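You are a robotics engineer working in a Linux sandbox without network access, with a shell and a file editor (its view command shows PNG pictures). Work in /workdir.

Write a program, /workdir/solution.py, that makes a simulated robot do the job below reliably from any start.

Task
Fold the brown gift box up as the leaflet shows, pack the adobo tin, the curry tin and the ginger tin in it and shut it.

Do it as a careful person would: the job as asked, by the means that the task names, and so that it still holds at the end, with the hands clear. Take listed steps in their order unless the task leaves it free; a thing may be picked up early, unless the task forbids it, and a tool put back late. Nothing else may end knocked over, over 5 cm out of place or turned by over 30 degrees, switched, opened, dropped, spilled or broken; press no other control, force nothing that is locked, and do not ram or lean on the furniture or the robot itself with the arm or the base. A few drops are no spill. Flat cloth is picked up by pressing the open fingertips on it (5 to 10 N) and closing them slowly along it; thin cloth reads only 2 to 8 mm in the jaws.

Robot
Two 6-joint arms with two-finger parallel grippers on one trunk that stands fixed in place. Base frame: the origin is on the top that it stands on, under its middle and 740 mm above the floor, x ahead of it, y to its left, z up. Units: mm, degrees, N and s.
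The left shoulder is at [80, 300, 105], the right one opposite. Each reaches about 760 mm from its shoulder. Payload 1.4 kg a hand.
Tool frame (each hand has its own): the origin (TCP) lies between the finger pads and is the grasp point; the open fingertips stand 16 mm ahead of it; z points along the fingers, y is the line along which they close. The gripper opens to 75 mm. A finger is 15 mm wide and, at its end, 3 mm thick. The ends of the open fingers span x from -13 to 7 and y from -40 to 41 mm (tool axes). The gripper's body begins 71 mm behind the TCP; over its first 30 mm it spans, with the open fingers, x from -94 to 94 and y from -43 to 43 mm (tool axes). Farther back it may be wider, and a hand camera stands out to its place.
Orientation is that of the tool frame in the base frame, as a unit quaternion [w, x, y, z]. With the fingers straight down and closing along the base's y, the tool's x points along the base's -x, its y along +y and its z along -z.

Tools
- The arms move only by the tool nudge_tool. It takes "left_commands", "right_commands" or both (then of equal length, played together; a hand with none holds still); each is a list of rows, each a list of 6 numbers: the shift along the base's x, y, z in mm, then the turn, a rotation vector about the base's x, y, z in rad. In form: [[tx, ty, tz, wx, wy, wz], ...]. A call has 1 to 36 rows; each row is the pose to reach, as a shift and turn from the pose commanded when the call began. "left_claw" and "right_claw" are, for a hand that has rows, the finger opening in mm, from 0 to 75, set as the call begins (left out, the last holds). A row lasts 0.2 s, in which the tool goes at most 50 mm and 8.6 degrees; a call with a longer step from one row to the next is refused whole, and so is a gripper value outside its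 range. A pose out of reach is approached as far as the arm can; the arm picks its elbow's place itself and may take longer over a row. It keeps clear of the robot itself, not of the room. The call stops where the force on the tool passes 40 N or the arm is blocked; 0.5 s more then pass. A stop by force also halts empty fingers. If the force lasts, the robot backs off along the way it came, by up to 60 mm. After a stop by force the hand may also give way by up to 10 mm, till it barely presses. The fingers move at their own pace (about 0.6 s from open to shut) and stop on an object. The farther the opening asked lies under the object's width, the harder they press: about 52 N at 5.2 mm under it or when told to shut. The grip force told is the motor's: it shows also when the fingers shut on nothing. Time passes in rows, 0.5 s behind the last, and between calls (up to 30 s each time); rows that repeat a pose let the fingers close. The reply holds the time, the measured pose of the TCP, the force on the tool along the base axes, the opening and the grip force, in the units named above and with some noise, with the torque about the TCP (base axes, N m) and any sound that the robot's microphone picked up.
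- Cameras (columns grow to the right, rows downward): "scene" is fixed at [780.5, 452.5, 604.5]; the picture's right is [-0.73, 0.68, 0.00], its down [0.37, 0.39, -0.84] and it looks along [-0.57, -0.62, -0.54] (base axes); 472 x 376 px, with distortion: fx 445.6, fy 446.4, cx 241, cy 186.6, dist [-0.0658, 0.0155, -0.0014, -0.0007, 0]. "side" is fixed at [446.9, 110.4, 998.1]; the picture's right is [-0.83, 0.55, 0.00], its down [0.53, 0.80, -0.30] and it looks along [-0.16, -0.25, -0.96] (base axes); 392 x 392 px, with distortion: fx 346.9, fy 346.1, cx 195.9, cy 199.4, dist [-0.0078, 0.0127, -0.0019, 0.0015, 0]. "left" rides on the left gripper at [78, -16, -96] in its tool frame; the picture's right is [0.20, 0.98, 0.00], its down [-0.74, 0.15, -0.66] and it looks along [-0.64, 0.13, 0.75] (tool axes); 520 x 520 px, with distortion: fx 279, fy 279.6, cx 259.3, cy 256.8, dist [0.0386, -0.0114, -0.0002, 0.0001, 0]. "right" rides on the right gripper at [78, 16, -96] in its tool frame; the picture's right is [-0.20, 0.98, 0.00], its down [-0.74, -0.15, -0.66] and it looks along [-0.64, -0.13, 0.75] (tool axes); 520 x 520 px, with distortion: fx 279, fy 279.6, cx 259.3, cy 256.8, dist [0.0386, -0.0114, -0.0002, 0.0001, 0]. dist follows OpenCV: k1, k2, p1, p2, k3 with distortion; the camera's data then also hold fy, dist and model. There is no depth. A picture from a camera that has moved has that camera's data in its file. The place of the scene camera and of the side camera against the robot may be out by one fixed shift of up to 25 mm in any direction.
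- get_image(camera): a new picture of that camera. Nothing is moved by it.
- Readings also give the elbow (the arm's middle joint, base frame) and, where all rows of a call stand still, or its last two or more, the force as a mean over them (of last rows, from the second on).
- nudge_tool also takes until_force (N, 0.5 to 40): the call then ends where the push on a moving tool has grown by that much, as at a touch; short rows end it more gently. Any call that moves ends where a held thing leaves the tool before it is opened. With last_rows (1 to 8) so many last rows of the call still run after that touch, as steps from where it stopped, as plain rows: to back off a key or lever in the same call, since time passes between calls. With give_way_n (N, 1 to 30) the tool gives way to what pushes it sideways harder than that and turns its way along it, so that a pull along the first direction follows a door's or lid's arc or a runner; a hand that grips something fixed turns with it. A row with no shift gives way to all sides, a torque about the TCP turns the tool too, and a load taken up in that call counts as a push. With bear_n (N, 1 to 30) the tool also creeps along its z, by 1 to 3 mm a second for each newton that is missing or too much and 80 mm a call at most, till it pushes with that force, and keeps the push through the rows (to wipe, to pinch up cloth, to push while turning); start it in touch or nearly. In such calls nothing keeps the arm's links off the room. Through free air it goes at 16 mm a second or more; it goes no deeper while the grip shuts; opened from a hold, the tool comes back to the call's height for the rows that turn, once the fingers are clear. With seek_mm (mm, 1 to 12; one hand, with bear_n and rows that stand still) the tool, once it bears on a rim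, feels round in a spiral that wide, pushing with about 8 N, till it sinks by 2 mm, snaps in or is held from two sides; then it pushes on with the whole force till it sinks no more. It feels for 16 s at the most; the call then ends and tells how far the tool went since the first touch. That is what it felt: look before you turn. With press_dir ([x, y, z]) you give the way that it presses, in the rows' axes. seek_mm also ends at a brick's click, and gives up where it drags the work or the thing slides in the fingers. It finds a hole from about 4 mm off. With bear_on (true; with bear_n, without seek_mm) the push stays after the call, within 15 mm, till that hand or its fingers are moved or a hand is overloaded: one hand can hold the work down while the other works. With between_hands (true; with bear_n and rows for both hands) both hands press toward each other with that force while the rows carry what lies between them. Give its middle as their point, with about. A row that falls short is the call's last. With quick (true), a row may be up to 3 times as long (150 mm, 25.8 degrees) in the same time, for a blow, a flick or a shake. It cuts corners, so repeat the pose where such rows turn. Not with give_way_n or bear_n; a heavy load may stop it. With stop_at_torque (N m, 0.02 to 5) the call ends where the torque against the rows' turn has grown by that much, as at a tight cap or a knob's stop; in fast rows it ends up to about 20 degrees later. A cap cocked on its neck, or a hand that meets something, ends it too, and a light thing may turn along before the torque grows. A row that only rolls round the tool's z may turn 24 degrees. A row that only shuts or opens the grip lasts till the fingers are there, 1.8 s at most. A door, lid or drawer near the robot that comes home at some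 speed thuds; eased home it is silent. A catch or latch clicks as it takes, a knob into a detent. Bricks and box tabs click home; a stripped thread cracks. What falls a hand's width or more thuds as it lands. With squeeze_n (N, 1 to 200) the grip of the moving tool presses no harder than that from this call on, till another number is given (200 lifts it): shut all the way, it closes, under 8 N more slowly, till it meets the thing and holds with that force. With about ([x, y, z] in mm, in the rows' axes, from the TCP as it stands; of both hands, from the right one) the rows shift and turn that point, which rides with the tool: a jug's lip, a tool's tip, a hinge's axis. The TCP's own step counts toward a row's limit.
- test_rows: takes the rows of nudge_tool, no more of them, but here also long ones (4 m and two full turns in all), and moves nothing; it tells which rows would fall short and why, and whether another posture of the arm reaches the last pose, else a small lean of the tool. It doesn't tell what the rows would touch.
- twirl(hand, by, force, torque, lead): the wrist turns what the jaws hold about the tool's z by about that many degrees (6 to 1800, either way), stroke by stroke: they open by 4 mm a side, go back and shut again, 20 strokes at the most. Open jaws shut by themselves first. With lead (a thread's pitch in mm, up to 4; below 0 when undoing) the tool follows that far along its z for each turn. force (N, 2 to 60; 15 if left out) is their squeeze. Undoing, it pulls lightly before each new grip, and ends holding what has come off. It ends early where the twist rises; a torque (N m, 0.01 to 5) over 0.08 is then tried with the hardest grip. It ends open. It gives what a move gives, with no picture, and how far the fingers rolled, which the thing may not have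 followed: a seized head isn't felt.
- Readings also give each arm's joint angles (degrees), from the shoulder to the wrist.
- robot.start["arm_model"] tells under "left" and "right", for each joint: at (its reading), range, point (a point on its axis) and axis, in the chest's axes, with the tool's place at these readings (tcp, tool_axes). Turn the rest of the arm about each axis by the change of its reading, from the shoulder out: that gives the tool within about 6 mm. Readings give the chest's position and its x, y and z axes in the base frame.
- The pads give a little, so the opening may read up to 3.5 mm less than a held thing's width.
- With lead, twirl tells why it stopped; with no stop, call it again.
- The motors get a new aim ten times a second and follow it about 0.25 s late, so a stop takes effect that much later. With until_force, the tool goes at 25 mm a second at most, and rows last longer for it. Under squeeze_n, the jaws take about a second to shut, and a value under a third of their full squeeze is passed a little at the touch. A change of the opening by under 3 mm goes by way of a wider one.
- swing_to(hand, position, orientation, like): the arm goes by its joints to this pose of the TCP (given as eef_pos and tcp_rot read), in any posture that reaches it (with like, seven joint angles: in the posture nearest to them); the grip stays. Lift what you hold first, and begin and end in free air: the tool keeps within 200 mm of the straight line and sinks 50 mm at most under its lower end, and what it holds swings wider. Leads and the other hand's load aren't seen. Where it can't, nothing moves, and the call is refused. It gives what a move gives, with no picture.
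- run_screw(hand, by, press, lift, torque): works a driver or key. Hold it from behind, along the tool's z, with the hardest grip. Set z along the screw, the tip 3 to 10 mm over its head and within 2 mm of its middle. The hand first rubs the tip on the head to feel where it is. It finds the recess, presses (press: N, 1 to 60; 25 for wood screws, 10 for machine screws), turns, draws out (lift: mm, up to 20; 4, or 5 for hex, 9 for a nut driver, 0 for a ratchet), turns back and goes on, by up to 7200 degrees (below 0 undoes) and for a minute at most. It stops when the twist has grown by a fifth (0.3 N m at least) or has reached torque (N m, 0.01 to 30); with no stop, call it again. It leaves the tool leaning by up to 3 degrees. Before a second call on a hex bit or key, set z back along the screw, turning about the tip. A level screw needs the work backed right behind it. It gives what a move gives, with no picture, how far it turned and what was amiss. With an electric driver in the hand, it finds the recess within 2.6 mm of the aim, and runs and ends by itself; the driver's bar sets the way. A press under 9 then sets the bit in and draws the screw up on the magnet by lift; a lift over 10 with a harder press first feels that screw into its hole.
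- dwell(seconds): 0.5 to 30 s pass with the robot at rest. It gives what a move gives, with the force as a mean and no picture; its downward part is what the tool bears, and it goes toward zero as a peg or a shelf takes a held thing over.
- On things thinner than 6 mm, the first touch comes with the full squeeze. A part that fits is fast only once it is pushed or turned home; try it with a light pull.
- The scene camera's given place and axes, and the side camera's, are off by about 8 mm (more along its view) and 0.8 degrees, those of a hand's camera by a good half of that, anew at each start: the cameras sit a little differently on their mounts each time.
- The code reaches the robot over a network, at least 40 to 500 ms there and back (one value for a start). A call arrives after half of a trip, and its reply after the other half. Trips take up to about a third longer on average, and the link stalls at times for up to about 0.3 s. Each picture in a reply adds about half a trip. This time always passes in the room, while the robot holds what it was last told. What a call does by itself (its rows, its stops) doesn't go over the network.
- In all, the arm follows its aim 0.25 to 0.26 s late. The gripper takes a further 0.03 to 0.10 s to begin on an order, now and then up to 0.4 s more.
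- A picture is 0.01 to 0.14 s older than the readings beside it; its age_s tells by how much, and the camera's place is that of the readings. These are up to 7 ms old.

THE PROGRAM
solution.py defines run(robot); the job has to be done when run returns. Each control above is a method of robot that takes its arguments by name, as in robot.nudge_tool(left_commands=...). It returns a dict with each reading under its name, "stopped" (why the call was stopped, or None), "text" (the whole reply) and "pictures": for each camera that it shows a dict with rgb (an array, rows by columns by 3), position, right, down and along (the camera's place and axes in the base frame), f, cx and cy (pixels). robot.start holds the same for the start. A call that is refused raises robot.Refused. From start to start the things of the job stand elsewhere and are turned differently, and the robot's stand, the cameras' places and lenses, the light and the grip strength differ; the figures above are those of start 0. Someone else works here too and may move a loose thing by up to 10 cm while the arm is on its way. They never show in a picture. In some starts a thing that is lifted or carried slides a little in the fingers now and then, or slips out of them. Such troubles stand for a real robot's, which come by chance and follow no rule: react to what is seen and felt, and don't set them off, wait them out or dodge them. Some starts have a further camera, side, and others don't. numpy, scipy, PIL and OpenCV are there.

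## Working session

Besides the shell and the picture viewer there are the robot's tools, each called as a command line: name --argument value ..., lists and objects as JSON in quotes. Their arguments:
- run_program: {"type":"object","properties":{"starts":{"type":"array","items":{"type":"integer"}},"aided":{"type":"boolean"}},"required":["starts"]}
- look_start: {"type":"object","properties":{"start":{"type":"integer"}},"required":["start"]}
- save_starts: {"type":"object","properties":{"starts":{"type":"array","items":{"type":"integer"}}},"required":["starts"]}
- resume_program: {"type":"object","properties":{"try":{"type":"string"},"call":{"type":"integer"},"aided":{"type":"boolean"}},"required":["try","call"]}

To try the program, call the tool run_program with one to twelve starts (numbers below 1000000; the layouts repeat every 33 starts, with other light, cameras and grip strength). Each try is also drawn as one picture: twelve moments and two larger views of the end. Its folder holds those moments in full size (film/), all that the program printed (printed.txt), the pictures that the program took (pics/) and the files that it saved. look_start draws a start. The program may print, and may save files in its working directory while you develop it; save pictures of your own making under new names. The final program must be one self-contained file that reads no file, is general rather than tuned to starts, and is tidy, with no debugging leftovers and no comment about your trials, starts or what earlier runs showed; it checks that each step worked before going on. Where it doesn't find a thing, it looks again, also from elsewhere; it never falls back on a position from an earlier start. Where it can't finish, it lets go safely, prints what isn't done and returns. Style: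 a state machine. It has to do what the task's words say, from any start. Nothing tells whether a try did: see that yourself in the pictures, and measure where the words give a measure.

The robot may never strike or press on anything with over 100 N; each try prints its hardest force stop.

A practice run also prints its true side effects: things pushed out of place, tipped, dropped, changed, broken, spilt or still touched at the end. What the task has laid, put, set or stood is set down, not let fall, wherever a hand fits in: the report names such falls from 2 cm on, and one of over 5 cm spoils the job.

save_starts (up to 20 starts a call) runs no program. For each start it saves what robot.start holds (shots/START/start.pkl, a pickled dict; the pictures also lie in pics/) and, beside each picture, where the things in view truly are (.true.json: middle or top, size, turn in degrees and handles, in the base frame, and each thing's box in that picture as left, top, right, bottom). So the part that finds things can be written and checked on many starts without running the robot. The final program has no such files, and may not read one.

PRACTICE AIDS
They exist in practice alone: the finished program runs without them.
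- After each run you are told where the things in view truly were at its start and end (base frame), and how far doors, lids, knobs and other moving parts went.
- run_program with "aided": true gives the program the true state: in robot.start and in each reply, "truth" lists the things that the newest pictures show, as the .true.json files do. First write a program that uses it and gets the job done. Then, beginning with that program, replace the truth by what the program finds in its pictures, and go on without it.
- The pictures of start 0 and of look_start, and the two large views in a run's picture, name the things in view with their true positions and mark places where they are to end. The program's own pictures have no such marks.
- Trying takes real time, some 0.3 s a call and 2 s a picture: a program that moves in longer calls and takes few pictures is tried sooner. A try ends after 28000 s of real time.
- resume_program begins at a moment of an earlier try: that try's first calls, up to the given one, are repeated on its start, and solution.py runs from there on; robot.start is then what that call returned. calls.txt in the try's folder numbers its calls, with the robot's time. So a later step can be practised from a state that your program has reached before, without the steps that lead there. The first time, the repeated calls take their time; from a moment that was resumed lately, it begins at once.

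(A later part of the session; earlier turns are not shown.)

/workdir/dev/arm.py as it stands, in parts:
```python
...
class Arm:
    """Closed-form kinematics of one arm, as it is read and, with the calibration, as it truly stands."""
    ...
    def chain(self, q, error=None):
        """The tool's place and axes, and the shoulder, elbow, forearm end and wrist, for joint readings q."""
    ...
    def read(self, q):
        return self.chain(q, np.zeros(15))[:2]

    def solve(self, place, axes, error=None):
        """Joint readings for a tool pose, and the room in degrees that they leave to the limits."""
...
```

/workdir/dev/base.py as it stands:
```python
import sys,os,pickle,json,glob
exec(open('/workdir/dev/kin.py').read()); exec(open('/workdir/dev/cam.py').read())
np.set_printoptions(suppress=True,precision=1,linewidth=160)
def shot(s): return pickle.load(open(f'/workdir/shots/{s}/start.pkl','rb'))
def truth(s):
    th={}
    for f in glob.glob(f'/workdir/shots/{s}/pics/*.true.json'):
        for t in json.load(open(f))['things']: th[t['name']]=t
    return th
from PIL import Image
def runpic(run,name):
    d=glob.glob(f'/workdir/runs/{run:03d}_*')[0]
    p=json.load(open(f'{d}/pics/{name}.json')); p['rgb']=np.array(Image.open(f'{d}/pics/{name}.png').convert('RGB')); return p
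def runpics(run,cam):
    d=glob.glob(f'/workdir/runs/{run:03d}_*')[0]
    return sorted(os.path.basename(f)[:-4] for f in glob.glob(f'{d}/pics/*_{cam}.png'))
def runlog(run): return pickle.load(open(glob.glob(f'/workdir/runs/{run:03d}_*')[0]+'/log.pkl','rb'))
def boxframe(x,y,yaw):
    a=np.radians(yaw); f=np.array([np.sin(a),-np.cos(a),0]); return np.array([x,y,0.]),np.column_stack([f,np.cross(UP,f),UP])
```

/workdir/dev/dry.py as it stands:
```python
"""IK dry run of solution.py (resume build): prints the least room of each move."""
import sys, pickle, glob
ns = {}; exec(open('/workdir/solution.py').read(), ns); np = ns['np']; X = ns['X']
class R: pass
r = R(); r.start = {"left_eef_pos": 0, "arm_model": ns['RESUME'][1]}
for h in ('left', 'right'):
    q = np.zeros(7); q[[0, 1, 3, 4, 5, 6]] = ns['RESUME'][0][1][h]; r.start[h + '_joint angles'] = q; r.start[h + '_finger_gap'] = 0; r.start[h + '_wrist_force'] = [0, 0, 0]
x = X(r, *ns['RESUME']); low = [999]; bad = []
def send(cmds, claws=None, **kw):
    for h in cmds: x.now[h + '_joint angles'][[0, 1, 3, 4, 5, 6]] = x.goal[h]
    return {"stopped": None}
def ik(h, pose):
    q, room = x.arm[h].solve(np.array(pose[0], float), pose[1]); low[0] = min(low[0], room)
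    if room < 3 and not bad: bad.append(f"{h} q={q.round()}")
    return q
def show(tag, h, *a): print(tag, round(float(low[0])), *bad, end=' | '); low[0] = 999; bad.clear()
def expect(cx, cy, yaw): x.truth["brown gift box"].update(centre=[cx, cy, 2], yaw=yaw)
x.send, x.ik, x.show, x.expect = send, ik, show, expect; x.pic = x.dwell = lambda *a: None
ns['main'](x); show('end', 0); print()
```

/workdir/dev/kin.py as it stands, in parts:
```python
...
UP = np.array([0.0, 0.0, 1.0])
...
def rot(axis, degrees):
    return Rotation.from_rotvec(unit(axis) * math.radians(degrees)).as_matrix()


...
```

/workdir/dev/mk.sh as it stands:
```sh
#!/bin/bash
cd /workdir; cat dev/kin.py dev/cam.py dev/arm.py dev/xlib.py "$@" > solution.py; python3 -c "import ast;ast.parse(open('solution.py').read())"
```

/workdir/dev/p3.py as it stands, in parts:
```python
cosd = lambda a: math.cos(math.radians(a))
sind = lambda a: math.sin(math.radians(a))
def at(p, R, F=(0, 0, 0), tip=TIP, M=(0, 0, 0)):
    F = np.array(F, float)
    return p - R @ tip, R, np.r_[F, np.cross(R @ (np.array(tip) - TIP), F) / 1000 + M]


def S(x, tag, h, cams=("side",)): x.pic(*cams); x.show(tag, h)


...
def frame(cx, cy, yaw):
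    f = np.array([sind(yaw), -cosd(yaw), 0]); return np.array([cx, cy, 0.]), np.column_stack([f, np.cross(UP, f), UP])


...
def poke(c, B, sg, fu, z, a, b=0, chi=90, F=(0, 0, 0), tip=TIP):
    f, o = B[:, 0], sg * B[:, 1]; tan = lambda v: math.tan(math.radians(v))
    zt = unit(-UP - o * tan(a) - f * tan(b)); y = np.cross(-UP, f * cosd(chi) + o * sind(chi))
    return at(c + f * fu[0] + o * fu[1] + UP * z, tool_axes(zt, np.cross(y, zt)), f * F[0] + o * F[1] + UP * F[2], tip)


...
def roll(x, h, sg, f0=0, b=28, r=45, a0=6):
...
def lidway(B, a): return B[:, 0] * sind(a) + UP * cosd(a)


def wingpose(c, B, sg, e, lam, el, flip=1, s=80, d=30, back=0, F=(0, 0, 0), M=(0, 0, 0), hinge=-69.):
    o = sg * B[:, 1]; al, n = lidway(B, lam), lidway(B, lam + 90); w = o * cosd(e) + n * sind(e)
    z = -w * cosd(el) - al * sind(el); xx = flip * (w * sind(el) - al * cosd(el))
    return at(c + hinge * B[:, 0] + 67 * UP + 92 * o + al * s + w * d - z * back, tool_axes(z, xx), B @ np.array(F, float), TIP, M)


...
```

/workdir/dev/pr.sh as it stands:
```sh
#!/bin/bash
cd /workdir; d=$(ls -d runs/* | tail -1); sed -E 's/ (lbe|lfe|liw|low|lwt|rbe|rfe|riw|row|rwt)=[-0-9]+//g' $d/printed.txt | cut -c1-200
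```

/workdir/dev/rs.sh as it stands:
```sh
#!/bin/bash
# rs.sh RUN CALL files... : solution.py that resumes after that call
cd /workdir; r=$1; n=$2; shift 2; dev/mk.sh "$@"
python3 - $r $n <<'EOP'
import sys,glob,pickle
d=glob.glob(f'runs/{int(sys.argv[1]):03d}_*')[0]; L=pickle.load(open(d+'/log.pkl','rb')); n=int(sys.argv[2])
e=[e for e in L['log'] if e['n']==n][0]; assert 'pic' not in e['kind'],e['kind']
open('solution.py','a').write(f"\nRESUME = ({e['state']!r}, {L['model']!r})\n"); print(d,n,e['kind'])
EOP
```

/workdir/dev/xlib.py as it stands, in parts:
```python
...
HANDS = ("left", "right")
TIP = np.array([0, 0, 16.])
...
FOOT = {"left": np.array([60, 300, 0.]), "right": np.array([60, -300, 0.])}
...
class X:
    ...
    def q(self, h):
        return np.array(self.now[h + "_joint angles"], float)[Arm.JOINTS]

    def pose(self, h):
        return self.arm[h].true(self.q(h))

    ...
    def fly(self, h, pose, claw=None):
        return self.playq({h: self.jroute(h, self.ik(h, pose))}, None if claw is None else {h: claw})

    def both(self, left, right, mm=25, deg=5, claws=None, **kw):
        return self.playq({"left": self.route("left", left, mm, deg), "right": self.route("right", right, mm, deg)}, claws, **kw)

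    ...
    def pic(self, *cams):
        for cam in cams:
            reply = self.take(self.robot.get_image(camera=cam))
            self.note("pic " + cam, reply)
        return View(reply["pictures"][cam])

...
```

```bash
cd /workdir; cat > dev/box.py <<'E'


def mirrored(half):
    return half + [(f, -u) for f, u in half[::-1]]


def blank_panels():
    """Each panel of the blank: its parent, a point and the direction of its crease, and its outline (f, u)."""
    ear = [(66, 100), (126.5, 100), (125, 135), (110, 160), (66, 160)]
    panels = {
        "base": (None, (0, 0), (0, 0), mirrored([(64, 103.3), (-64, 103.3)])),
        "front": ("base", (64, 0), (0, -1), mirrored([(117.5, 0.1), (120.7, 7.8), (128.5, 11), (128.5, 100), (64, 100)])),
        "back": ("base", (-64, 0), (0, 1), mirrored([(-64, 100), (-129, 100)])),
        "lid": ("back", (-129, 0), (0, 1), mirrored([(-129, 92), (-254.3, 92)])),
        "flap": ("lid", (-254.3, 0), (0, 1), mirrored([(-254.3, 88), (-294, 88), (-306, 83), (-312, 70)])),
    }
    for side, s in (("+", 1), ("-", -1)):
        for name, parent, crease, outline in (
                ("front ear", "front", 100, ear), ("back ear", "back", 100, [(-f, u) for f, u in ear]),
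                ("outer", "base", 103.3, [(64, 103.3), (64, 168.4), (-64, 168.4), (-64, 103.3)]),
                ("top", "outer" + side, 168.4, [(64, 168.4), (64, 175.2), (-64, 175.2), (-64, 168.4)]),
                ("inner", "top" + side, 175.2, [(60, 175.2), (60, 236), (45, 236), (45, 239), (19, 239), (19, 236), (-19, 236),
                                                (-19, 239), (-45, 239), (-45, 236), (-60, 236), (-60, 175.2)]),
                ("wing", "lid", 92, [(-131, 92), (-131, 100), (-136, 112), (-148, 127), (-165, 140), (-185, 148), (-227, 148), (-248, 94), (-248, 92)])):
            panels[name + side] = (parent, (0, s * crease), (s, 0), [(f, s * u) for f, u in outline])
    return panels


PANELS = blank_panels()
CARD = 3.0


def folded(angles):
    """Where each panel lies in the box's frame (turn, shift), for these crease angles."""
    out = {"base": (np.eye(3), np.zeros(3))}
    for name, (parent, point, axis, _) in PANELS.items():
        if parent:
            turn, shift = out[parent]
            own, pivot = rot((*axis, 0), angles.get(name, 0)), np.array([*point, CARD / 2])
            out[name] = turn @ own, turn @ (pivot - own @ pivot) + shift
    return out
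E
cat > dev/clash.py <<'E'
"""Gripper point cloud against box panels."""
def gripper(gap, step=3):
    b=np.arange(0,75.1,step); wide=np.interp(b,[0,20,40,55,65,70,75],[-5,-22,-40,-60,-80,-97,-97]); nar=np.interp(b,[0,75],[6,11]); th=np.interp(b,[0,25,45,72],[2.5,6,15,27])
    F=[];
    for bb,w,n,t in zip(b,wide,nar,th):
        for xx in np.linspace(w,n,max(2,int((n-w)/step)+1)):
            for yy in (0,t/2,t): F.append((xx,gap/2+yy,16-bb))
    F=np.array(F); g=lambda a,b,s=5: np.linspace(a,b,int(abs(b-a)/s)+1)
    box=lambda x,y,z: np.array([(a,b_,c) for a in g(*x) for b_ in g(*y) for c in g(*z) if a in x or b_ in y or c in z])
    plate=np.vstack([box((-98,12),(-44,44),(16-105,16-85)),box((-98,12),(-27-gap/2,27+gap/2),(16-85,16-75))])
    body=np.array([(-44+30*cosd(a),30*sind(a),16-z) for a in range(0,360,12) for z in g(105,220)])
    cam=np.vstack([box((60,98),(-35,35),(16-145,16-108)),box((-15,60),(-20,20),(16-140,16-125))])
    return {"f+":F,"f-":F*[1,-1,1],"plate":plate,"body":body,"cam":cam}
_G={}
def polydist(P,poly):
    A=np.array(poly,float); Bq=np.roll(A,-1,0); d=Bq-A; w=P[:,None]-A[None]
    t=np.clip((w*d).sum(2)/(d*d).sum(1),0,1); dist=np.linalg.norm(w-t[...,None]*d,axis=2).min(1)
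    cr=((A[None,:,1]>P[:,None,1])!=(Bq[None,:,1]>P[:,None,1]))&(P[:,None,0]<A[None,:,0]+w[...,1]*d[:,0]/(d[:,1]+1e-12))
    return np.where(cr.sum(1)%2==1,-dist,dist)
def clash(pose,gap,c,B,angles,only=None):
    """{(part,panel): clearance}; negative: how far inside the outline the gripper pierces the panel."""
    G=_G.setdefault(round(gap),None) or gripper(gap); _G[round(gap)]=G; fr=folded(angles); out={}
    for part,P in G.items():
        W=(P@pose[1].T+pose[0]-c)@B; out[part,"table"]=W[:,2].min()
        for n,(T,s) in fr.items():
            if only and n not in only: continue
            L=(W-s)@T; near=abs(L[:,2]-1.5)<40
            if not near.any(): continue
            L=L[near]; d=polydist(L[:,:2],PANELS[n][3]); h=np.maximum(abs(L[:,2]-1.5)-1.5,0)
            out[part,n]=np.where((h<1)&(d<0),d,np.hypot(np.maximum(d,0),h)).min()
    return out
def worst(o,skip=(),n=3): return " ".join(f"{k[0]}/{k[1]}:{v:.0f}" for k,v in sorted(((k,v) for k,v in o.items() if k[1] not in skip and k not in skip),key=lambda t:t[1])[:n])
SIDES={k+s:90 for k in ("front ear","back ear","outer","top","inner") for s in "+-"}
E
cat > dev/all.py <<'E'
exec(open('/workdir/dev/base.py').read())
for _f in ('arm','xlib','box','p3','clash'): exec(open(f'/workdir/dev/{_f}.py').read())
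MODEL=shot(24)['arm_model']; ARM={h:Arm(MODEL[h],np.array([0,0,105.])) for h in HANDS}
E
cat > tmp/c1.py <<'E'
exec(open('/workdir/dev/all.py').read())
c,B=frame(0,0,90)
for flip in (1,-1):
 for el in (20,35,45,60):
  for s,d in ((60,30),(80,30),(90,36),(70,40)):
    row=[]
    for e,lam,gap in ((25,-5,3),(60,-5,3),(97,-5,3),(97,20,3),(97,36,3)):
        A=dict(SIDES,front=86,back=86,lid=lam+4,flap=56); A['wing+']=A['wing-']=e
        o=clash(wingpose(c,B,1,e,lam,el,flip,s,d),gap,c,B,A,only=('flap','lid','outer+','top+','inner+','front','back'))
        row.append(worst(o,('table',),1))
    print(flip,el,s,d,' | '.join(row))
E
python3 tmp/c1.py
```

```text
1 20 60 30 f+/lid:27 | f+/lid:27 | f+/flap:11 | f+/flap:11 | plate/front:-4
1 20 80 30 f+/lid:27 | f+/lid:27 | f+/flap:9 | f+/flap:9 | f+/flap:9
1 20 90 36 f+/lid:33 | f+/flap:32 | f+/flap:12 | f+/flap:12 | f+/flap:12
1 20 70 40 f+/lid:37 | f+/lid:37 | f+/flap:20 | f+/flap:20 | f-/top+:4
1 35 60 30 f+/lid:26 | f+/flap:8 | f+/flap:-13 | f+/flap:-13 | f+/flap:-14
1 35 80 30 f+/lid:26 | f+/flap:12 | f+/flap:-12 | f+/flap:-12 | f+/flap:-13
1 35 90 36 f+/lid:32 | f+/flap:18 | f+/flap:-5 | f+/flap:-5 | f+/flap:-5
1 35 70 40 f+/lid:36 | f+/flap:18 | f+/flap:-2 | f+/flap:-2 | f+/flap:-3
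1 45 60 30 f+/flap:16 | f+/flap:-3 | f+/flap:-23 | f+/flap:-23 | f+/flap:-23
1 45 80 30 f+/flap:22 | f+/flap:3 | f+/flap:-18 | f+/flap:-18 | f+/flap:-18
1 45 90 36 f+/flap:30 | f+/flap:10 | f+/flap:-13 | f+/flap:-14 | f+/flap:-14
1 45 70 40 f+/flap:28 | f+/flap:7 | f+/flap:-16 | f+/flap:-16 | f+/flap:-16
1 60 60 30 f+/flap:-2 | f+/flap:-11 | f+/flap:-26 | f+/flap:-26 | f+/flap:-26
1 60 80 30 f+/flap:8 | f+/flap:-3 | f+/flap:-22 | f+/flap:-22 | f+/flap:-22
1 60 90 36 f+/flap:16 | f+/flap:3 | f+/flap:-17 | f+/flap:-17 | f+/flap:-17
1 60 70 40 f+/flap:9 | f+/flap:-4 | f+/flap:-23 | f+/flap:-23 | f+/flap:-23
-1 20 60 30 f-/lid:27 | f-/lid:26 | f+/top+:4 | plate/front:-31 | plate/front:-32
-1 20 80 30 f-/lid:27 | f-/lid:26 | f+/top+:24 | plate/front:-31 | plate/front:-31
-1 20 90 36 f-/lid:33 | f-/lid:32 | f-/lid:31 | plate/front:-24 | plate/front:-32
-1 20 70 40 f-/lid:37 | f-/lid:36 | f-/front:16 | plate/front:-31 | plate/front:-32
-1 35 60 30 f-/lid:26 | f-/lid:25 | f-/lid:24 | f-/front:-24 | plate/front:-30
-1 35 80 30 f-/lid:26 | f-/lid:25 | f-/lid:24 | f-/front:2 | f-/front:-32
-1 35 90 36 f-/lid:32 | f-/lid:31 | f-/lid:30 | f-/front:13 | f-/front:-17
-1 35 70 40 f-/lid:36 | f-/lid:35 | f-/lid:34 | f-/front:-3 | f-/front:-32
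-1 45 60 30 f-/lid:25 | f-/lid:24 | f-/lid:23 | f-/front:1 | f-/front:-32
-1 45 80 30 f-/lid:25 | f-/lid:24 | f-/lid:23 | f-/front:19 | f-/front:-9
-1 45 90 36 f-/lid:31 | f-/lid:30 | f-/flap:25 | f-/flap:25 | f-/front:6
-1 45 70 40 f-/lid:35 | f-/lid:34 | f-/lid:33 | f-/front:15 | f-/front:-19
-1 60 60 30 f-/lid:24 | f-/lid:23 | plate/flap:14 | plate/flap:14 | f+/front:-4
-1 60 80 30 f-/lid:24 | f-/flap:23 | plate/flap:6 | plate/flap:6 | plate/flap:6
-1 60 90 36 f-/lid:30 | f-/flap:25 | f-/flap:8 | f-/flap:8 | f-/flap:8
-1 60 70 40 f-/lid:34 | f-/lid:33 | plate/flap:18 | plate/flap:18 | f+/front:6
```

```bash
cd /workdir; cat > tmp/c1.py <<'E'
exec(open('/workdir/dev/all.py').read())
c,B=frame(0,0,90)
for fl in (56,48):
 for el in (20,25,30,35):
  for s,d in ((75,36),(88,36),(88,42)):
    row=[]
    for e,lam,gap in ((97,-5,3),(97,30,3),(97,36,3),(92,36,16)):
        A=dict(SIDES,front=86,back=86,lid=lam+4,flap=fl); A['wing+']=A['wing-']=e
        o=clash(wingpose(c,B,1,e,lam,el,1,s,d),gap,c,B,A,only=('flap','lid','outer+','top+','inner+','front','back'))
        row.append(worst(o,(),2))
    print(fl,el,s,d,' | '.join(row))
print()
SG={"left":-1,"right":1}
for st in ((362,-150,253),(380,-150,253),(380,-150,268),(400,-150,260),(345,-150,253),(380,-150,240)):
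  c,B=frame(*st)
  for h in HANDS:
    r=[]
    for e,lam,el in ((25,-5,25),(60,-5,25),(97,-5,25),(97,15,27),(97,34,30)):
        p,R,_=wingpose(c,B,SG[h],e,lam,el,1,85,38); q,room=ARM[h].solve(p,R); cam=p+R@[80,0,-110]; w=ARM[h].chain(q)[2][-1]
        r.append(f"{room:.0f}/c{np.hypot(*(cam-FOOT[h])[:2]):.0f}/t{np.hypot(*w[:2]):.0f}")
    print(st,h,r,q.round())
E
python3 tmp/c1.py
```

```text
56 20 75 36 f+/flap:15 f-/flap:22 | cam/table:-9 f+/flap:15 | cam/table:-29 plate/front:9 | cam/table:-28 plate/front:9
56 20 88 36 f+/flap:13 f-/flap:19 | cam/table:2 f+/flap:12 | cam/table:-19 f+/flap:12 | cam/table:-18 f+/flap:14
56 20 88 42 f+/flap:18 f-/flap:24 | cam/table:-1 f+/flap:18 | cam/table:-22 f+/flap:18 | cam/table:-21 f+/flap:20
56 25 75 36 f+/flap:9 f-/flap:16 | cam/table:2 f+/flap:8 | cam/table:-19 f+/flap:8 | cam/table:-18 f+/flap:10
56 25 88 36 f+/flap:7 f-/flap:14 | f+/flap:6 f-/flap:13 | cam/table:-8 f+/flap:6 | cam/table:-7 f+/flap:8
56 25 88 42 f+/flap:12 f-/flap:19 | cam/table:11 f+/flap:12 | cam/table:-12 f+/flap:12 | cam/table:-11 f+/flap:14
56 30 75 36 f+/flap:3 f-/flap:10 | f+/flap:2 f-/flap:10 | cam/table:-8 f+/flap:2 | cam/table:-7 f+/flap:4
56 30 88 36 f+/flap:1 f-/flap:9 | f+/flap:0 f-/flap:8 | f+/flap:0 cam/table:3 | f+/flap:2 cam/table:4
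56 30 88 42 f+/flap:7 f-/flap:14 | f+/flap:6 f-/flap:13 | cam/table:-1 f+/flap:6 | cam/table:0 f+/flap:8
56 35 75 36 f+/flap:-5 f-/flap:6 | f+/flap:-6 f-/flap:5 | f+/flap:-6 cam/table:4 | f+/flap:-4 cam/table:5
56 35 88 36 f+/flap:-6 f-/flap:5 | f+/flap:-6 f-/flap:5 | f+/flap:-6 f-/flap:5 | f+/flap:-3 f-/flap:15
56 35 88 42 f+/flap:1 f-/flap:9 | f+/flap:1 f-/flap:9 | f+/flap:1 f-/flap:9 | f+/flap:2 cam/table:12
48 20 75 36 f+/flap:21 f-/flap:27 | cam/table:-9 cam/front:19 | cam/table:-29 plate/front:9 | cam/table:-28 plate/front:9
48 20 88 36 f+/flap:19 f-/flap:24 | cam/table:2 f+/flap:19 | cam/table:-19 f+/flap:19 | cam/table:-18 f+/flap:20
48 20 88 42 f+/flap:25 f-/flap:30 | cam/table:-1 f+/flap:24 | cam/table:-22 f-/top+:20 | cam/table:-21 f-/top+:21
48 25 75 36 f+/flap:13 f-/flap:21 | cam/table:2 f+/flap:13 | cam/table:-19 f+/flap:13 | cam/table:-18 f+/flap:15
48 25 88 36 f+/flap:12 f-/flap:19 | f+/flap:12 cam/table:14 | cam/table:-8 f+/flap:12 | cam/table:-7 f+/flap:14
48 25 88 42 f+/flap:18 f-/flap:24 | cam/table:11 f+/flap:18 | cam/table:-12 f+/flap:18 | cam/table:-11 f+/flap:20
48 30 75 36 f+/flap:6 f-/flap:14 | f+/flap:6 f-/flap:14 | cam/table:-8 f+/flap:6 | cam/table:-7 f+/flap:8
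48 30 88 36 f+/flap:6 f-/flap:13 | f+/flap:6 f-/flap:13 | cam/table:3 f+/flap:6 | cam/table:4 f+/flap:7
48 30 88 42 f+/flap:12 f-/flap:18 | f+/flap:12 f-/flap:18 | cam/table:-1 f+/flap:12 | cam/table:0 f+/flap:13
48 35 75 36 f+/flap:-2 f-/flap:8 | f+/flap:-3 f-/flap:8 | f+/flap:-3 cam/table:4 | f+/flap:2 cam/table:5
48 35 88 36 f+/flap:-0 f-/flap:8 | f+/flap:-1 f-/flap:8 | f+/flap:-1 f-/flap:8 | f+/flap:1 cam/table:16
48 35 88 42 f+/flap:5 f-/flap:13 | f+/flap:5 f-/flap:13 | f+/flap:5 cam/table:11 | f+/flap:7 cam/table:12

(362, -150, 253) left ['40/c425/t456', '72/c370/t350', '48/c414/t296', '37/c400/t235', '13/c399/t199'] [ 67.  25. 133. -75. 146.  -2.]
(362, -150, 253) right ['29/c243/t497', '35/c166/t387', '43/c212/t313', '22/c200/t256', '-19/c200/t224'] [  55.    3.  176. -107.  168.  -14.]
(380, -150, 253) left ['39/c441/t474', '75/c383/t367', '50/c424/t314', '40/c409/t252', '15/c408/t217'] [ 65.  26. 131. -73. 143.  -1.]
(380, -150, 253) right ['30/c260/t508', '37/c184/t399', '45/c227/t327', '23/c215/t270', '-10/c214/t237'] [ 51.   1. 173. -98. 163.  -9.]
(380, -150, 268) left ['53/c377/t413', '68/c356/t316', '37/c433/t297', '21/c423/t237', '9/c423/t202'] [ 71.  33. 122. -79. 165. -10.]
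(380, -150, 268) right ['26/c327/t559', '45/c230/t448', '44/c225/t355', '18/c208/t307', '-4/c207/t282'] [ 35. -15. 179. -79. 133.   0.]
(400, -150, 260) left ['44/c428/t466', '75/c383/t363', '45/c437/t324', '33/c425/t263', '15/c424/t226'] [ 65.  30. 125. -73. 151.  -3.]
(400, -150, 260) right ['28/c310/t546', '43/c224/t435', '48/c242/t356', '22/c227/t301', '1/c226/t271'] [ 40.  -5. 174. -86. 146.  -2.]
(345, -150, 253) left ['41/c410/t440', '68/c357/t333', '47/c405/t279', '35/c391/t218', '12/c391/t182'] [ 70.  24. 134. -76. 149.  -2.]
(345, -150, 253) right ['29/c228/t487', '34/c149/t377', '41/c198/t300', '20/c187/t244', '-42/c186/t213'] [  60.   13.  177. -130.  172.  -26.]
(380, -150, 240) left ['7/c500/t522', '66/c419/t412', '63/c424/t334', '57/c407/t279', '15/c406/t248'] [ 57.  24. 134. -73. 123.   1.]
(380, -150, 240) right ['38/c201/t459', '34/c157/t354', '33/c239/t308', '11/c233/t247', '-57/c233/t210'] [  58.   33.  135.  145.  175. -132.]
```

```bash
cd /workdir; cat >> dev/p3.py <<'E'


def wingcrease(x, el=24, e1=100, back=58, to=None):
    c, B = x.box(); SG = {"left": -1, "right": 1}; y0 = x.truth["brown gift box"]["yaw"] % 360
    st = lambda t: frame(*(np.array([c[0], c[1], y0]) * (1 - t) + np.array(to) * t))
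    def W(h, e, t=0, **k): return wingpose(*st(t), SG[h], e, -5, el, **{"d": 37, "s": 82, **k})
    def two(f, ts, **k): return x.both([f("left", t) for t in ts], [f("right", t) for t in ts], mm=40, deg=8, **k)
    def pre(h, d, off):
        R = W(h, 28)[1]; p, R0, _ = W(h, 0, d=d); return at(p + R0 @ TIP + B[:, 0] * off, R)
    for h in HANDS: x.fly(h, pre(h, 90, 14)[:2], claw=70)
    two(lambda h, t: pre(h, 90 - 56 * t, 14 - 4 * t), np.linspace(0, 1, 5)[1:]); S(x, "at wings", "left")
    two(lambda h, t: W(h, 25), [0, 0, 0, 0], claws={"left": 0, "right": 0}, squeeze_n=200); S(x, "gripped", "left")
    two(lambda h, t: W(h, 25 + (e1 - 25) * t, t), np.linspace(0, 1, 16)[1:]); x.expect(*to); S(x, "folded", "left", ("side", "scene"))
    two(lambda h, t: W(h, e1 + (back - e1) * t, 1), np.linspace(0, 1, 8)[1:])
    two(lambda h, t: W(h, back, 1), [0, 0], claws={"left": 22, "right": 22})
    two(lambda h, t: W(h, back, 1, back=55 * t), [.5, 1]); S(x, "wings off", "left")


def wingtip(c, B, sg, e, lam, s=86, d=40, off=0, Fn=0, down=0, a=40, b=20):
    o = sg * B[:, 1]; al, n = lidway(B, lam), lidway(B, lam + 90); w = o * cosd(e) + n * sind(e); m = o * sind(e) - n * cosd(e)
    p = B.T @ (-68 * B[:, 0] + 67 * UP + 92 * o + al * s + w * d + m * (4 + off)); F = B.T @ (-m * Fn - UP * down)
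    return poke(c, B, sg, (p[0], sg * p[1]), p[2], a, b, 0, F=(F[0], sg * F[1], F[2]))


def squeeze(x, e1=108, lam=60):
    c, B = x.box(); SG = {"left": -1, "right": 1}
    def two(f, ts, **k): return x.both([wingtip(c, B, -1, **f(t)) for t in ts], [wingtip(c, B, 1, **f(t)) for t in ts], mm=12, deg=8, **k)
    Fn = lambda e: 3 * (e - 55) / 40 * 0.85
    x.both([wingtip(c, B, -1, 55, -5, d=85, off=15, s=95)], [wingtip(c, B, 1, 55, -5, d=85, off=15, s=95)], claws={"left": 0, "right": 0})
    two(lambda t: dict(e=55, lam=-5, off=15, d=t), [60, 40])
    two(lambda e: dict(e=e, lam=-5, Fn=Fn(e), down=Fn(e) * .3), np.linspace(55, e1, 6)); S(x, "squeezed", "left", ("side", "scene"))
    two(lambda l: dict(e=e1, lam=l, Fn=Fn(e1), down=1.8), np.linspace(-5, 35, 6)[1:]); S(x, "35", "left", ("side", "scene"))
    two(lambda l: dict(e=100, lam=l, Fn=Fn(100), down=1.8), np.linspace(35, lam, 4)[1:]); S(x, "lowered", "left", ("side", "scene"))
    two(lambda t: dict(e=90, lam=lam, off=t), [0, 30]); S(x, "released", "left", ("side", "scene"))
E
cat > dev/e44.py <<'E'
def main(x):
    x.pic("side"); N = "right"; F = "left"
    wingcrease(x, to=(345, -150, 262))
    squeeze(x, lam=58)
E
sed -n 350,362p runs/076_start24/calls.txt; dev/rs.sh 76 357 dev/p3.py dev/e44.py; python3 dev/dry.py
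cat > tmp/c1.py <<'E'
exec(open('/workdir/dev/all.py').read())
c,B=frame(0,0,90)
for a,b in ((40,20),(45,10),(35,30)):
    row=[]
    for e,lam in ((55,-5),(80,-5),(108,-5),(108,35),(100,58)):
        A=dict(SIDES,front=86,back=86,lid=lam+4,flap=56); A['wing+']=A['wing-']=e
        o=clash(wingtip(c,B,1,e,lam,a=a,b=b),0,c,B,A)
        row.append(worst(o,(),3))
    print(a,b,' | '.join(row))
E
python3 tmp/c1.py
```

```text
350 708.3 s get_image
351 714.0 s nudge_tool
352 714.1 s get_image
353 714.3 s get_image
354 714.5 s get_image
355 718.0 s nudge_tool
356 719.2 s nudge_tool
357 721.1 s nudge_tool
358 721.2 s get_image
359 725.9 s nudge_tool
360 727.6 s nudge_tool
361 729.5 s nudge_tool
362 729.6 s get_image
runs/076_start24 357 nudge
at wings 3 | gripped 17 | folded 22 | wings off 33 | squeezed 14 | 35 31 | lowered 38 | released 37 | end 999 | 
40 20 f+/wing+:-15 f-/wing+:-14 f+/lid:35 | f+/wing+:-15 f-/wing+:1 f+/flap:29 | f+/wing+:-15 f-/wing+:1 f+/flap:10 | f+/wing+:-18 f-/wing+:1 f+/lid:4 | f+/wing+:-21 f-/wing+:2 f+/lid:8
45 10 f+/wing+:-14 f-/wing+:-14 f+/lid:35 | f+/wing+:-15 f-/wing+:1 f+/lid:30 | f+/wing+:-16 f-/wing+:1 f+/flap:13 | f+/wing+:-19 f-/wing+:1 f+/lid:6 | f+/wing+:-20 f-/wing+:2 f-/top+:10
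35 30 f+/wing+:-15 f-/wing+:-11 f+/lid:36 | f+/wing+:-15 f-/wing+:2 f+/flap:25 | f+/wing+:-14 f-/wing+:1 f+/flap:6 | f+/wing+:-18 f-/wing+:-18 f+/lid:1 | f+/wing+:-20 f-/wing+:2 f+/lid:5
```

```bash
cd /workdir; sed -i 's/Fn=0, down=0, a=40, b=20/Fn=0, down=0, a=44, b=15/' dev/p3.py; dev/rs.sh 76 357 dev/p3.py dev/e44.py; python3 dev/dry.py
```

```text
runs/076_start24 357 nudge
at wings 3 | gripped 17 | folded 22 | wings off 33 | squeezed 8 | 35 26 | lowered 33 | released 31 | end 999 | 
```

resume_program --try "076_start24" --call 357 --aided true

```text
start 24: the program ran to its end; ended at 737 s after 10 calls; force stops 0; side effects: gift box right dust is still touched; gift box left dust is still touched; picture: runs/078_start24/film.png
truly, at the start (base frame, mm): brown gift box middle [325.0, 6.0, 2.0], turned 112.0 degrees; adobo tin middle [277.0, 308.0, 17.0], turned 20.0 degrees; brown gift box inside top [321.0, 4.0, 3.0], turned 112.0 degrees; curry tin middle [234.0, 385.0, 17.0], turned 29.0 degrees; ginger tin middle [192.0, 462.0, 17.0], turned 38.0 degrees; brown gift box left inner wall middle [401.0, -187.0, 2.0], turned to 0.0 degrees (shut 90.0, open 0.0); brown gift box left wall top middle [388.0, -154.0, 2.0], turned to 0.0 degrees (shut 90.0, open 0.0); brown gift box left outer wall middle [375.0, -121.0, 2.0], turned to 0.0 degrees (shut 90.0, open 0.0); brown gift box left back ear middle [284.0, -149.0, 2.0], turned to 0.0 degrees (shut 90.0, open 0.0); brown gift box left front ear middle [461.0, -79.0, 2.0], turned to -0.0 degrees (shut 90.0, open 0.0); white tin board middle [234.0, 385.0, 4.0], turned 29.0 degrees; brown gift box left lid wing middle [189.0, -173.0, 2.0], turned to 0.0 degrees (shut 90.0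, open 0.0); brown gift box back wall middle [235.0, -30.0, 2.0], turned to -0.0 degrees (shut 90.0, open 0.0); brown gift box front wall middle [414.0, 41.0, 2.0], turned to 0.0 degrees (shut 90.0, open 0.0); brown gift box lid middle [147.0, -65.0, 2.0], turned to -0.0 degrees (shut 90.0, open 0.0); brown gift box tuck flap middle [62.0, -99.0, 2.0], turned to -0.0 degrees (shut 90.0, open 0.0)
truly, at the end (base frame, mm): brown gift box middle [339.0, -152.0, 2.0], turned -98.0 degrees; adobo tin middle [311.0, -198.0, 13.0], turned -135.0 degrees; brown gift box inside top [343.0, -152.0, 3.0], turned -98.0 degrees; curry tin middle [339.0, -147.0, 12.0], turned -156.0 degrees; ginger tin middle [316.0, -97.0, 12.0], turned -159.0 degrees; brown gift box left lid wing middle [402.0, -67.0, 132.0], turned to 91.3 degrees (shut 90.0, open 0.0); brown gift box right lid wing middle [379.0, -248.0, 133.0], turned to 92.0 degrees (shut 90.0, open 0.0); brown gift box left wall top middle [352.0, -52.0, 67.0], turned to 85.3 degrees (shut 90.0, open 0.0); brown gift box right wall top middle [326.0, -251.0, 67.0], turned to 88.4 degrees (shut 90.0, open 0.0); brown gift box lid middle [414.0, -161.0, 129.0], turned to -1.2 degrees (shut 90.0, open 0.0); brown gift box tuck flap middle [399.0, -159.0, 210.0], turned to 55.5 degrees (shut 90.0, open 0.0); brown gift box left inner wall middle [351.0, -56.0, 35.0], turned to 94.0 degrees (shut 90.0, open 0.0); brown gift box left outer wall middle [352.0, -49.0, 34.0], turned to 89.5 degrees (shut 90.0, open 0.0); brown gift box right inner wall middle [326.0, -247.0, 35.0], turned to 91.0 degrees (shut 90.0, open 0.0); brown gift box right outer wall middle [325.0, -254.0, 35.0], turned to 89.5 degrees (shut 90.0, open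 0.0); brown gift box right front ear middle [287.0, -246.0, 36.0], turned to 89.5 degrees (shut 90.0, open 0.0)
truly, parts that move: brown gift box left inner wall turns from 90 (shut) to 0 (open) degrees: 0 at the start, 0 to 94 on the way, 94 at the end; brown gift box left wall top turns from 90 (shut) to 0 (open) degrees: 0 at the start, 0 to 85.3 on the way, 85.3 at the end; brown gift box left outer wall turns from 90 (shut) to 0 (open) degrees: 0 at the start, 0 to 89.6 on the way, 89.5 at the end; brown gift box left back ear turns from 90 (shut) to 0 (open) degrees: 0 at the start, 0 to 0 on the way, 0 at the end; brown gift box left front ear turns from 90 (shut) to 0 (open) degrees: -0 at the start, -0 to -0 on the way, -0 at the end; brown gift box left lid wing turns from 90 (shut) to 0 (open) degrees: 0 at the start, 0 to 91.7 on the way, 91.3 at the end; brown gift box back wall turns from 90 (shut) to 0 (open) degrees: -0 at the start, -0 to 85.1 on the way, 85.1 at the end; brown gift box front wall turns from 90 (shut) to 0 (open) degrees: 0 at the start, 0 to 84.2 on the way, 84.2 at the end
362 at wings l tip=[ -63.  -127.8  141.5] err=[ 3.1 -1.8 -7.2] rot=[-1. -1.  0.] gap=70 box 305,-149,2 y-91 t0 bw=85 fw=84 lbe=90 lfe=90 liw=94 llw=1 low=90 lwt=85 l=1 rbe=90 rfe=90 riw=91 row=90 rwt=88 tf=56
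364 gripped l tip=[ -62.9 -129.2  143.6] err=[ 1.7 -1.6 -6.4] rot=[-1. -1. -0.] gap=2 box 301,-151,2 y-91 t0 bw=85 fw=84 lbe=90 lfe=90 liw=94 llw=24 low=90 lwt=85 l=-1 rbe=90 rfe=90 riw=91 rlw=26 row=90 rwt=88 tf=56
STOPPED 365 stopped in row 16 (left hand): the arm was blocked (arm near the other arm); the commanded pose is now the measured one
box 339,-152,2 y-98 t0 bw=85 fw=84 lbe=90 lfe=90 liw=94 llw=91 low=90 lwt=85 l=-1 rbe=90 rfe=90 riw=91 rlw=92 row=90 rwt=88 tf=56
UNREACHABLE stopped
```

```bash
cd /workdir; sed -i 's/def wingcrease(x, el=24, e1=100, back=58/def wingcrease(x, el=26, e1=86, back=52/; s/3 \* (e - 55) \/ 40 \* 0.85/3 * min(e - 48, .5 * e) \/ 40 * 0.9/' dev/p3.py; sed -i 's/wingtip(c, B, -1, 55, -5, d=85/wingtip(c, B, -1, 48, -5, d=85/; s/wingtip(c, B, 1, 55, -5, d=85/wingtip(c, B, 1, 48, -5, d=85/; s/dict(e=55, lam=-5, off=15/dict(e=48, lam=-5, off=15/; s/np.linspace(55, e1, 6)/np.linspace(48, e1, 7)/' dev/p3.py; dev/rs.sh 76 357 dev/p3.py dev/e44.py; python3 dev/dry.py
```

```text
runs/076_start24 357 nudge
at wings 4 | gripped 17 | folded 23 | wings off 35 | squeezed 7 | 35 26 | lowered 33 | released 31 | end 999 | 
```

resume_program --try "076_start24" --call 357 --aided true

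```text
start 24: the program ran to its end; ended at 760 s after 28 calls; force stops 0; side effects: none; picture: runs/079_start24/film.png
truly, at the start (base frame, mm): brown gift box middle [325.0, 6.0, 2.0], turned 112.0 degrees; adobo tin middle [277.0, 308.0, 17.0], turned 20.0 degrees; brown gift box inside top [321.0, 4.0, 3.0], turned 112.0 degrees; curry tin middle [234.0, 385.0, 17.0], turned 29.0 degrees; ginger tin middle [192.0, 462.0, 17.0], turned 38.0 degrees; brown gift box left inner wall middle [401.0, -187.0, 2.0], turned to 0.0 degrees (shut 90.0, open 0.0); brown gift box left wall top middle [388.0, -154.0, 2.0], turned to 0.0 degrees (shut 90.0, open 0.0); brown gift box left outer wall middle [375.0, -121.0, 2.0], turned to 0.0 degrees (shut 90.0, open 0.0); brown gift box left back ear middle [284.0, -149.0, 2.0], turned to 0.0 degrees (shut 90.0, open 0.0); brown gift box left front ear middle [461.0, -79.0, 2.0], turned to -0.0 degrees (shut 90.0, open 0.0); white tin board middle [234.0, 385.0, 4.0], turned 29.0 degrees; brown gift box left lid wing middle [189.0, -173.0, 2.0], turned to 0.0 degrees (shut 90.0, open 0.0); brown gift box back wall middle [235.0, -30.0, 2.0], turned to -0.0 degrees (shut 90.0, open 0.0); brown gift box front wall middle [414.0, 41.0, 2.0], turned to 0.0 degrees (shut 90.0, open 0.0); brown gift box lid middle [147.0, -65.0, 2.0], turned to -0.0 degrees (shut 90.0, open 0.0); brown gift box tuck flap middle [62.0, -99.0, 2.0], turned to -0.0 degrees (shut 90.0, open 0.0)
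truly, at the end (base frame, mm): brown gift box middle [233.0, -132.0, 2.0], turned -91.0 degrees; adobo tin middle [210.0, -179.0, 12.0], turned -130.0 degrees; curry tin middle [238.0, -125.0, 12.0], turned -153.0 degrees; ginger tin middle [211.0, -72.0, 12.0], turned -155.0 degrees; brown gift box left lid wing middle [291.0, -23.0, 131.0], turned to 42.9 degrees (shut 90.0, open 0.0); brown gift box right lid wing middle [287.0, -243.0, 131.0], turned to 43.7 degrees (shut 90.0, open 0.0); brown gift box left back ear middle [273.0, -33.0, 35.0], turned to 89.5 degrees (shut 90.0, open 0.0); brown gift box right wall top middle [231.0, -232.0, 67.0], turned to 88.3 degrees (shut 90.0, open 0.0); brown gift box right outer wall middle [231.0, -236.0, 34.0], turned to 89.5 degrees (shut 90.0, open 0.0); brown gift box left wall top middle [235.0, -32.0, 67.0], turned to 85.3 degrees (shut 90.0, open 0.0); brown gift box right inner wall middle [231.0, -228.0, 35.0], turned to 91.0 degrees (shut 90.0, open 0.0); brown gift box left outer wall middle [235.0, -29.0, 34.0], turned to 89.6 degrees (shut 90.0, open 0.0); brown gift box left inner wall middle [235.0, -36.0, 35.0], turned to 94.0 degrees (shut 90.0, open 0.0); brown gift box right front ear middle [192.0, -231.0, 35.0], turned to 89.5 degrees (shut 90.0, open 0.0); brown gift box lid middle [305.0, -134.0, 129.0], turned to 1.4 degrees (shut 90.0, open 0.0); brown gift box back wall middle [299.0, -133.0, 34.0], turned to 85.3 degrees (shut 90.0, open 0.0)
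truly, parts that move: brown gift box left inner wall turns from 90 (shut) to 0 (open) degrees: 0 at the start, 0 to 94 on the way, 94 at the end; brown gift box left wall top turns from 90 (shut) to 0 (open) degrees: 0 at the start, 0 to 85.3 on the way, 85.3 at the end; brown gift box left outer wall turns from 90 (shut) to 0 (open) degrees: 0 at the start, 0 to 89.6 on the way, 89.6 at the end; brown gift box left back ear turns from 90 (shut) to 0 (open) degrees: 0 at the start, 0 to 89.5 on the way, 89.5 at the end; brown gift box left front ear turns from 90 (shut) to 0 (open) degrees: -0 at the start, -0 to 89.5 on the way, 89.5 at the end; brown gift box left lid wing turns from 90 (shut) to 0 (open) degrees: 0 at the start, 0 to 84.3 on the way, 42.9 at the end; brown gift box back wall turns from 90 (shut) to 0 (open) degrees: -0 at the start, -0 to 85.3 on the way, 85.3 at the end; brown gift box front wall turns from 90 (shut) to 0 (open) degrees: 0 at the start, 0 to 0 on the way, 0 at the end
362 at wings l tip=[ -63.  -128.7  140.7] err=[ 3.1 -2.7 -8. ] rot=[-1. -1.  0.] gap=70 box 305,-149,2 y-91 t0 bw=85 fw=84 lbe=90 lfe=90 liw=94 llw=1 low=90 lwt=85 l=1 rbe=90 rfe=90 riw=91 row=90 rwt=88 tf=56
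364 gripped l tip=[ -65.  -125.7  146.5] err=[-0.3 -0.2 -3.5] rot=[-0.  0. -0.] gap=2 box 303,-150,2 y-90 t0 bw=85 fw=84 lbe=90 lfe=90 liw=94 llw=24 low=90 lwt=85 l=-1 rbe=90 rfe=90 riw=91 rlw=26 row=90 rwt=88 tf=55
367 folded l tip=[-40.8 -95.3 148.2] err=[ 1.6 -0.3 -3.7] rot=[-0. -0. -1.] gap=2 box 342,-150,2 y-98 t0 bw=85 fw=84 lbe=90 lfe=90 liw=94 llw=84 low=90 lwt=85 l=-1 rbe=90 rfe=90 riw=91 rlw=86 row=90 rwt=88 tf=55
371 wings off l tip=[ -16.  -148.9  183.8] err=[-0.5 -0.6  5.2] rot=[ 1.  1. -0.] gap=22 box 342,-153,2 y-97 t0 bw=85 fw=84 lbe=90 lfe=90 liw=94 llw=43 low=90 lwt=85 l=-1 rbe=90 rfe=90 riw=91 rlw=44 row=90 rwt=88 tf=55
376 squeezed l tip=[-93.8 -64.1 155.1] err=[ 0.   8.6 -1. ] rot=[ 1.  1. -0.] gap=0 box 292,-144,2 y-92 t0 bw=85 fw=84 lbe=90 lfe=90 liw=94 llw=43 low=90 lwt=85 l=2 rbe=90 rfe=90 riw=91 rlw=44 row=90 rwt=88 tf=55
379 35 l tip=[-94.9 -61.1 115.6] err=[-2.5  7.6  0.7] rot=[ 1.  1. -0.] gap=0 box 244,-134,2 y-92 t0 bw=85 fw=84 lbe=90 lfe=90 liw=94 llw=43 low=90 lwt=85 l=3 rbe=90 rfe=90 riw=91 rlw=44 row=90 rwt=88 tf=55
382 lowered l tip=[-90.7 -65.4  88.3] err=[1.9 6.8 9.7] rot=[ 2.  0. -0.] gap=0 box 233,-132,2 y-91 t0 bw=85 fw=84 lbe=90 lfe=90 liw=94 llw=44 low=90 lwt=85 l=2 rbe=90 rfe=90 riw=91 rlw=44 row=90 rwt=88 tf=55
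385 released l tip=[ -98.5 -108.    76.3] err=[-1.9  0.9 -2.3] rot=[0. 0. 0.] gap=0 box 233,-132,2 y-91 t0 bw=85 fw=84 lbe=90 lfe=90 liw=94 llw=43 low=90 lwt=85 l=1 rbe=90 rfe=90 riw=91 rlw=44 row=90 rwt=88 tf=55
```

```bash
cd /workdir; dev/pr.sh
```

```text
362 at wings l tip=[ -63.  -128.7  140.7] err=[ 3.1 -2.7 -8. ] rot=[-1. -1.  0.] gap=70 box 305,-149,2 y-91 t0 bw=85 fw=84 llw=1 l=1 tf=56
364 gripped l tip=[ -65.  -125.7  146.5] err=[-0.3 -0.2 -3.5] rot=[-0.  0. -0.] gap=2 box 303,-150,2 y-90 t0 bw=85 fw=84 llw=24 l=-1 rlw=26 tf=55
367 folded l tip=[-40.8 -95.3 148.2] err=[ 1.6 -0.3 -3.7] rot=[-0. -0. -1.] gap=2 box 342,-150,2 y-98 t0 bw=85 fw=84 llw=84 l=-1 rlw=86 tf=55
371 wings off l tip=[ -16.  -148.9  183.8] err=[-0.5 -0.6  5.2] rot=[ 1.  1. -0.] gap=22 box 342,-153,2 y-97 t0 bw=85 fw=84 llw=43 l=-1 rlw=44 tf=55
376 squeezed l tip=[-93.8 -64.1 155.1] err=[ 0.   8.6 -1. ] rot=[ 1.  1. -0.] gap=0 box 292,-144,2 y-92 t0 bw=85 fw=84 llw=43 l=2 rlw=44 tf=55
379 35 l tip=[-94.9 -61.1 115.6] err=[-2.5  7.6  0.7] rot=[ 1.  1. -0.] gap=0 box 244,-134,2 y-92 t0 bw=85 fw=84 llw=43 l=3 rlw=44 tf=55
382 lowered l tip=[-90.7 -65.4  88.3] err=[1.9 6.8 9.7] rot=[ 2.  0. -0.] gap=0 box 233,-132,2 y-91 t0 bw=85 fw=84 llw=44 l=2 rlw=44 tf=55
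385 released l tip=[ -98.5 -108.    76.3] err=[-1.9  0.9 -2.3] rot=[0. 0. 0.] gap=0 box 233,-132,2 y-91 t0 bw=85 fw=84 llw=43 l=1 rlw=44 tf=55
```

```bash
cd /workdir
cat >> dev/p3.py <<'E'


def wingcrease(x, el=24, e1=110, back=60, to=None):
    c, B = x.box(); SG = {"left": -1, "right": 1}; y0 = x.truth["brown gift box"]["yaw"] % 360
    def W(h, k, **kw): return wingpose(*frame(*k[2:]), SG[h], k[h == "right"], -5, el, **{"d": 37, "s": 84, **kw})
    def two(f, ts, **k): return x.both([f("left", t) for t in ts], [f("right", t) for t in ts], mm=40, deg=8, **k)
    here = [c[0], c[1], y0]
    def pre(h, d, off):
        R = W(h, [28, 28] + here)[1]; p, R0, _ = W(h, [0, 0] + here, d=d); return at(p + R0 @ TIP + B[:, 0] * off, R)
    for h in HANDS: x.fly(h, pre(h, 90, 14)[:2], claw=70)
    two(lambda h, t: pre(h, 90 - 56 * t, 14 - 4 * t), np.linspace(0, 1, 5)[1:]); S(x, "at wings", "left")
    keys = np.array([[25, 25] + here, [e1, 66, to[0], to[1], to[2] - 10], [70, e1, to[0], to[1], to[2] + 10], [back, back, *to]], float)
    two(W, keys[[0, 0, 0, 0]], claws={"left": 0, "right": 0}, squeeze_n=200)
    for a, b in zip(keys, keys[1:]):
        two(W, np.linspace(a, b, 12)[1:], hold=6); x.expect(*b[2:]); S(x, "folded", "left")
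    two(W, keys[[3, 3]], claws={"left": 22, "right": 22})
    two(lambda h, t: W(h, keys[3], back=55 * t), [.5, 1]); S(x, "wings off", "left")


def wingtip(c, B, sg, e, lam, s=86, d=40, off=0, Fl=0, down=0, a=44, b=15):
    o = sg * B[:, 1]; al, n = lidway(B, lam), lidway(B, lam + 90); w = o * cosd(e) + n * sind(e)
    p = B.T @ (-68 * B[:, 0] + 67 * UP + 92 * o + al * s + w * d + o * (4 + off))
    return poke(c, B, sg, (p[0], sg * p[1]), p[2], a, b, 0, F=(0, -Fl, -down))


def squeeze(x, e0=58, e1=108, lam=60):
    c, B = x.box()
    def two(f, ts, **k): return x.both([wingtip(c, B, -1, **f(t)) for t in ts], [wingtip(c, B, 1, **f(t)) for t in ts], mm=12, deg=8, **k)
    Fl = lambda e: 3 * (e - e0) / 40
    two(lambda t: dict(e=e0, lam=-5, off=40, d=50, s=95), [0], claws={"left": 0, "right": 0})
    two(lambda t: dict(e=e0, lam=-5, off=t), [20, 8])
    two(lambda e: dict(e=e, lam=-5, Fl=Fl(e), down=Fl(e) * .2), np.linspace(e0, e1, 7)); S(x, "squeezed", "left", ("side", "scene"))
    two(lambda l: dict(e=e1, lam=l, Fl=Fl(e1), down=1.8), np.linspace(-5, 35, 6)[1:]); S(x, "35", "left", ("side", "scene"))
    two(lambda l: dict(e=102, lam=l, Fl=Fl(102), down=1.8), np.linspace(35, lam, 4)[1:]); S(x, "lowered", "left", ("side", "scene"))
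    two(lambda t: dict(e=90, lam=lam, off=t), [0, 30]); S(x, "released", "left", ("side", "scene"))
E
sed -i 's/to=(345, -150, 262)/to=(350, -150, 260)/' dev/e44.py; dev/rs.sh 76 357 dev/p3.py dev/e44.py; python3 dev/dry.py
```

```text
runs/076_start24 357 nudge
at wings 3 right q=[ -37.    8.  102.   85.   25. -104.] | Traceback (most recent call last):
  File "/workdir/dev/dry.py", line 19, in <module>
    ns['main'](x); show('end', 0); print()
    ~~~~~~~~~~^^^
  File "<string>", line 786, in main
  File "<string>", line 761, in wingcrease
  File "<string>", line 754, in two
  File "<string>", line 753, in W
  File "<string>", line 646, in wingpose
  File "<string>", line 405, in <lambda>
TypeError: only length-1 arrays can be converted to Python scalars
```

```bash
cd /workdir; sed -i 's/k\[h == "right"\], -5, el, /k[int(h == "right")], -5, np.interp(k[int(h == "right")], [25, 80], [38, el]), /' dev/p3.py; dev/rs.sh 76 357 dev/p3.py dev/e44.py; python3 dev/dry.py
```

```text
runs/076_start24 357 nudge
at wings 8 | folded 17 | folded 34 | folded 35 | wings off 41 | squeezed 9 | 35 27 | lowered 35 | released 33 | end 999 | 
```

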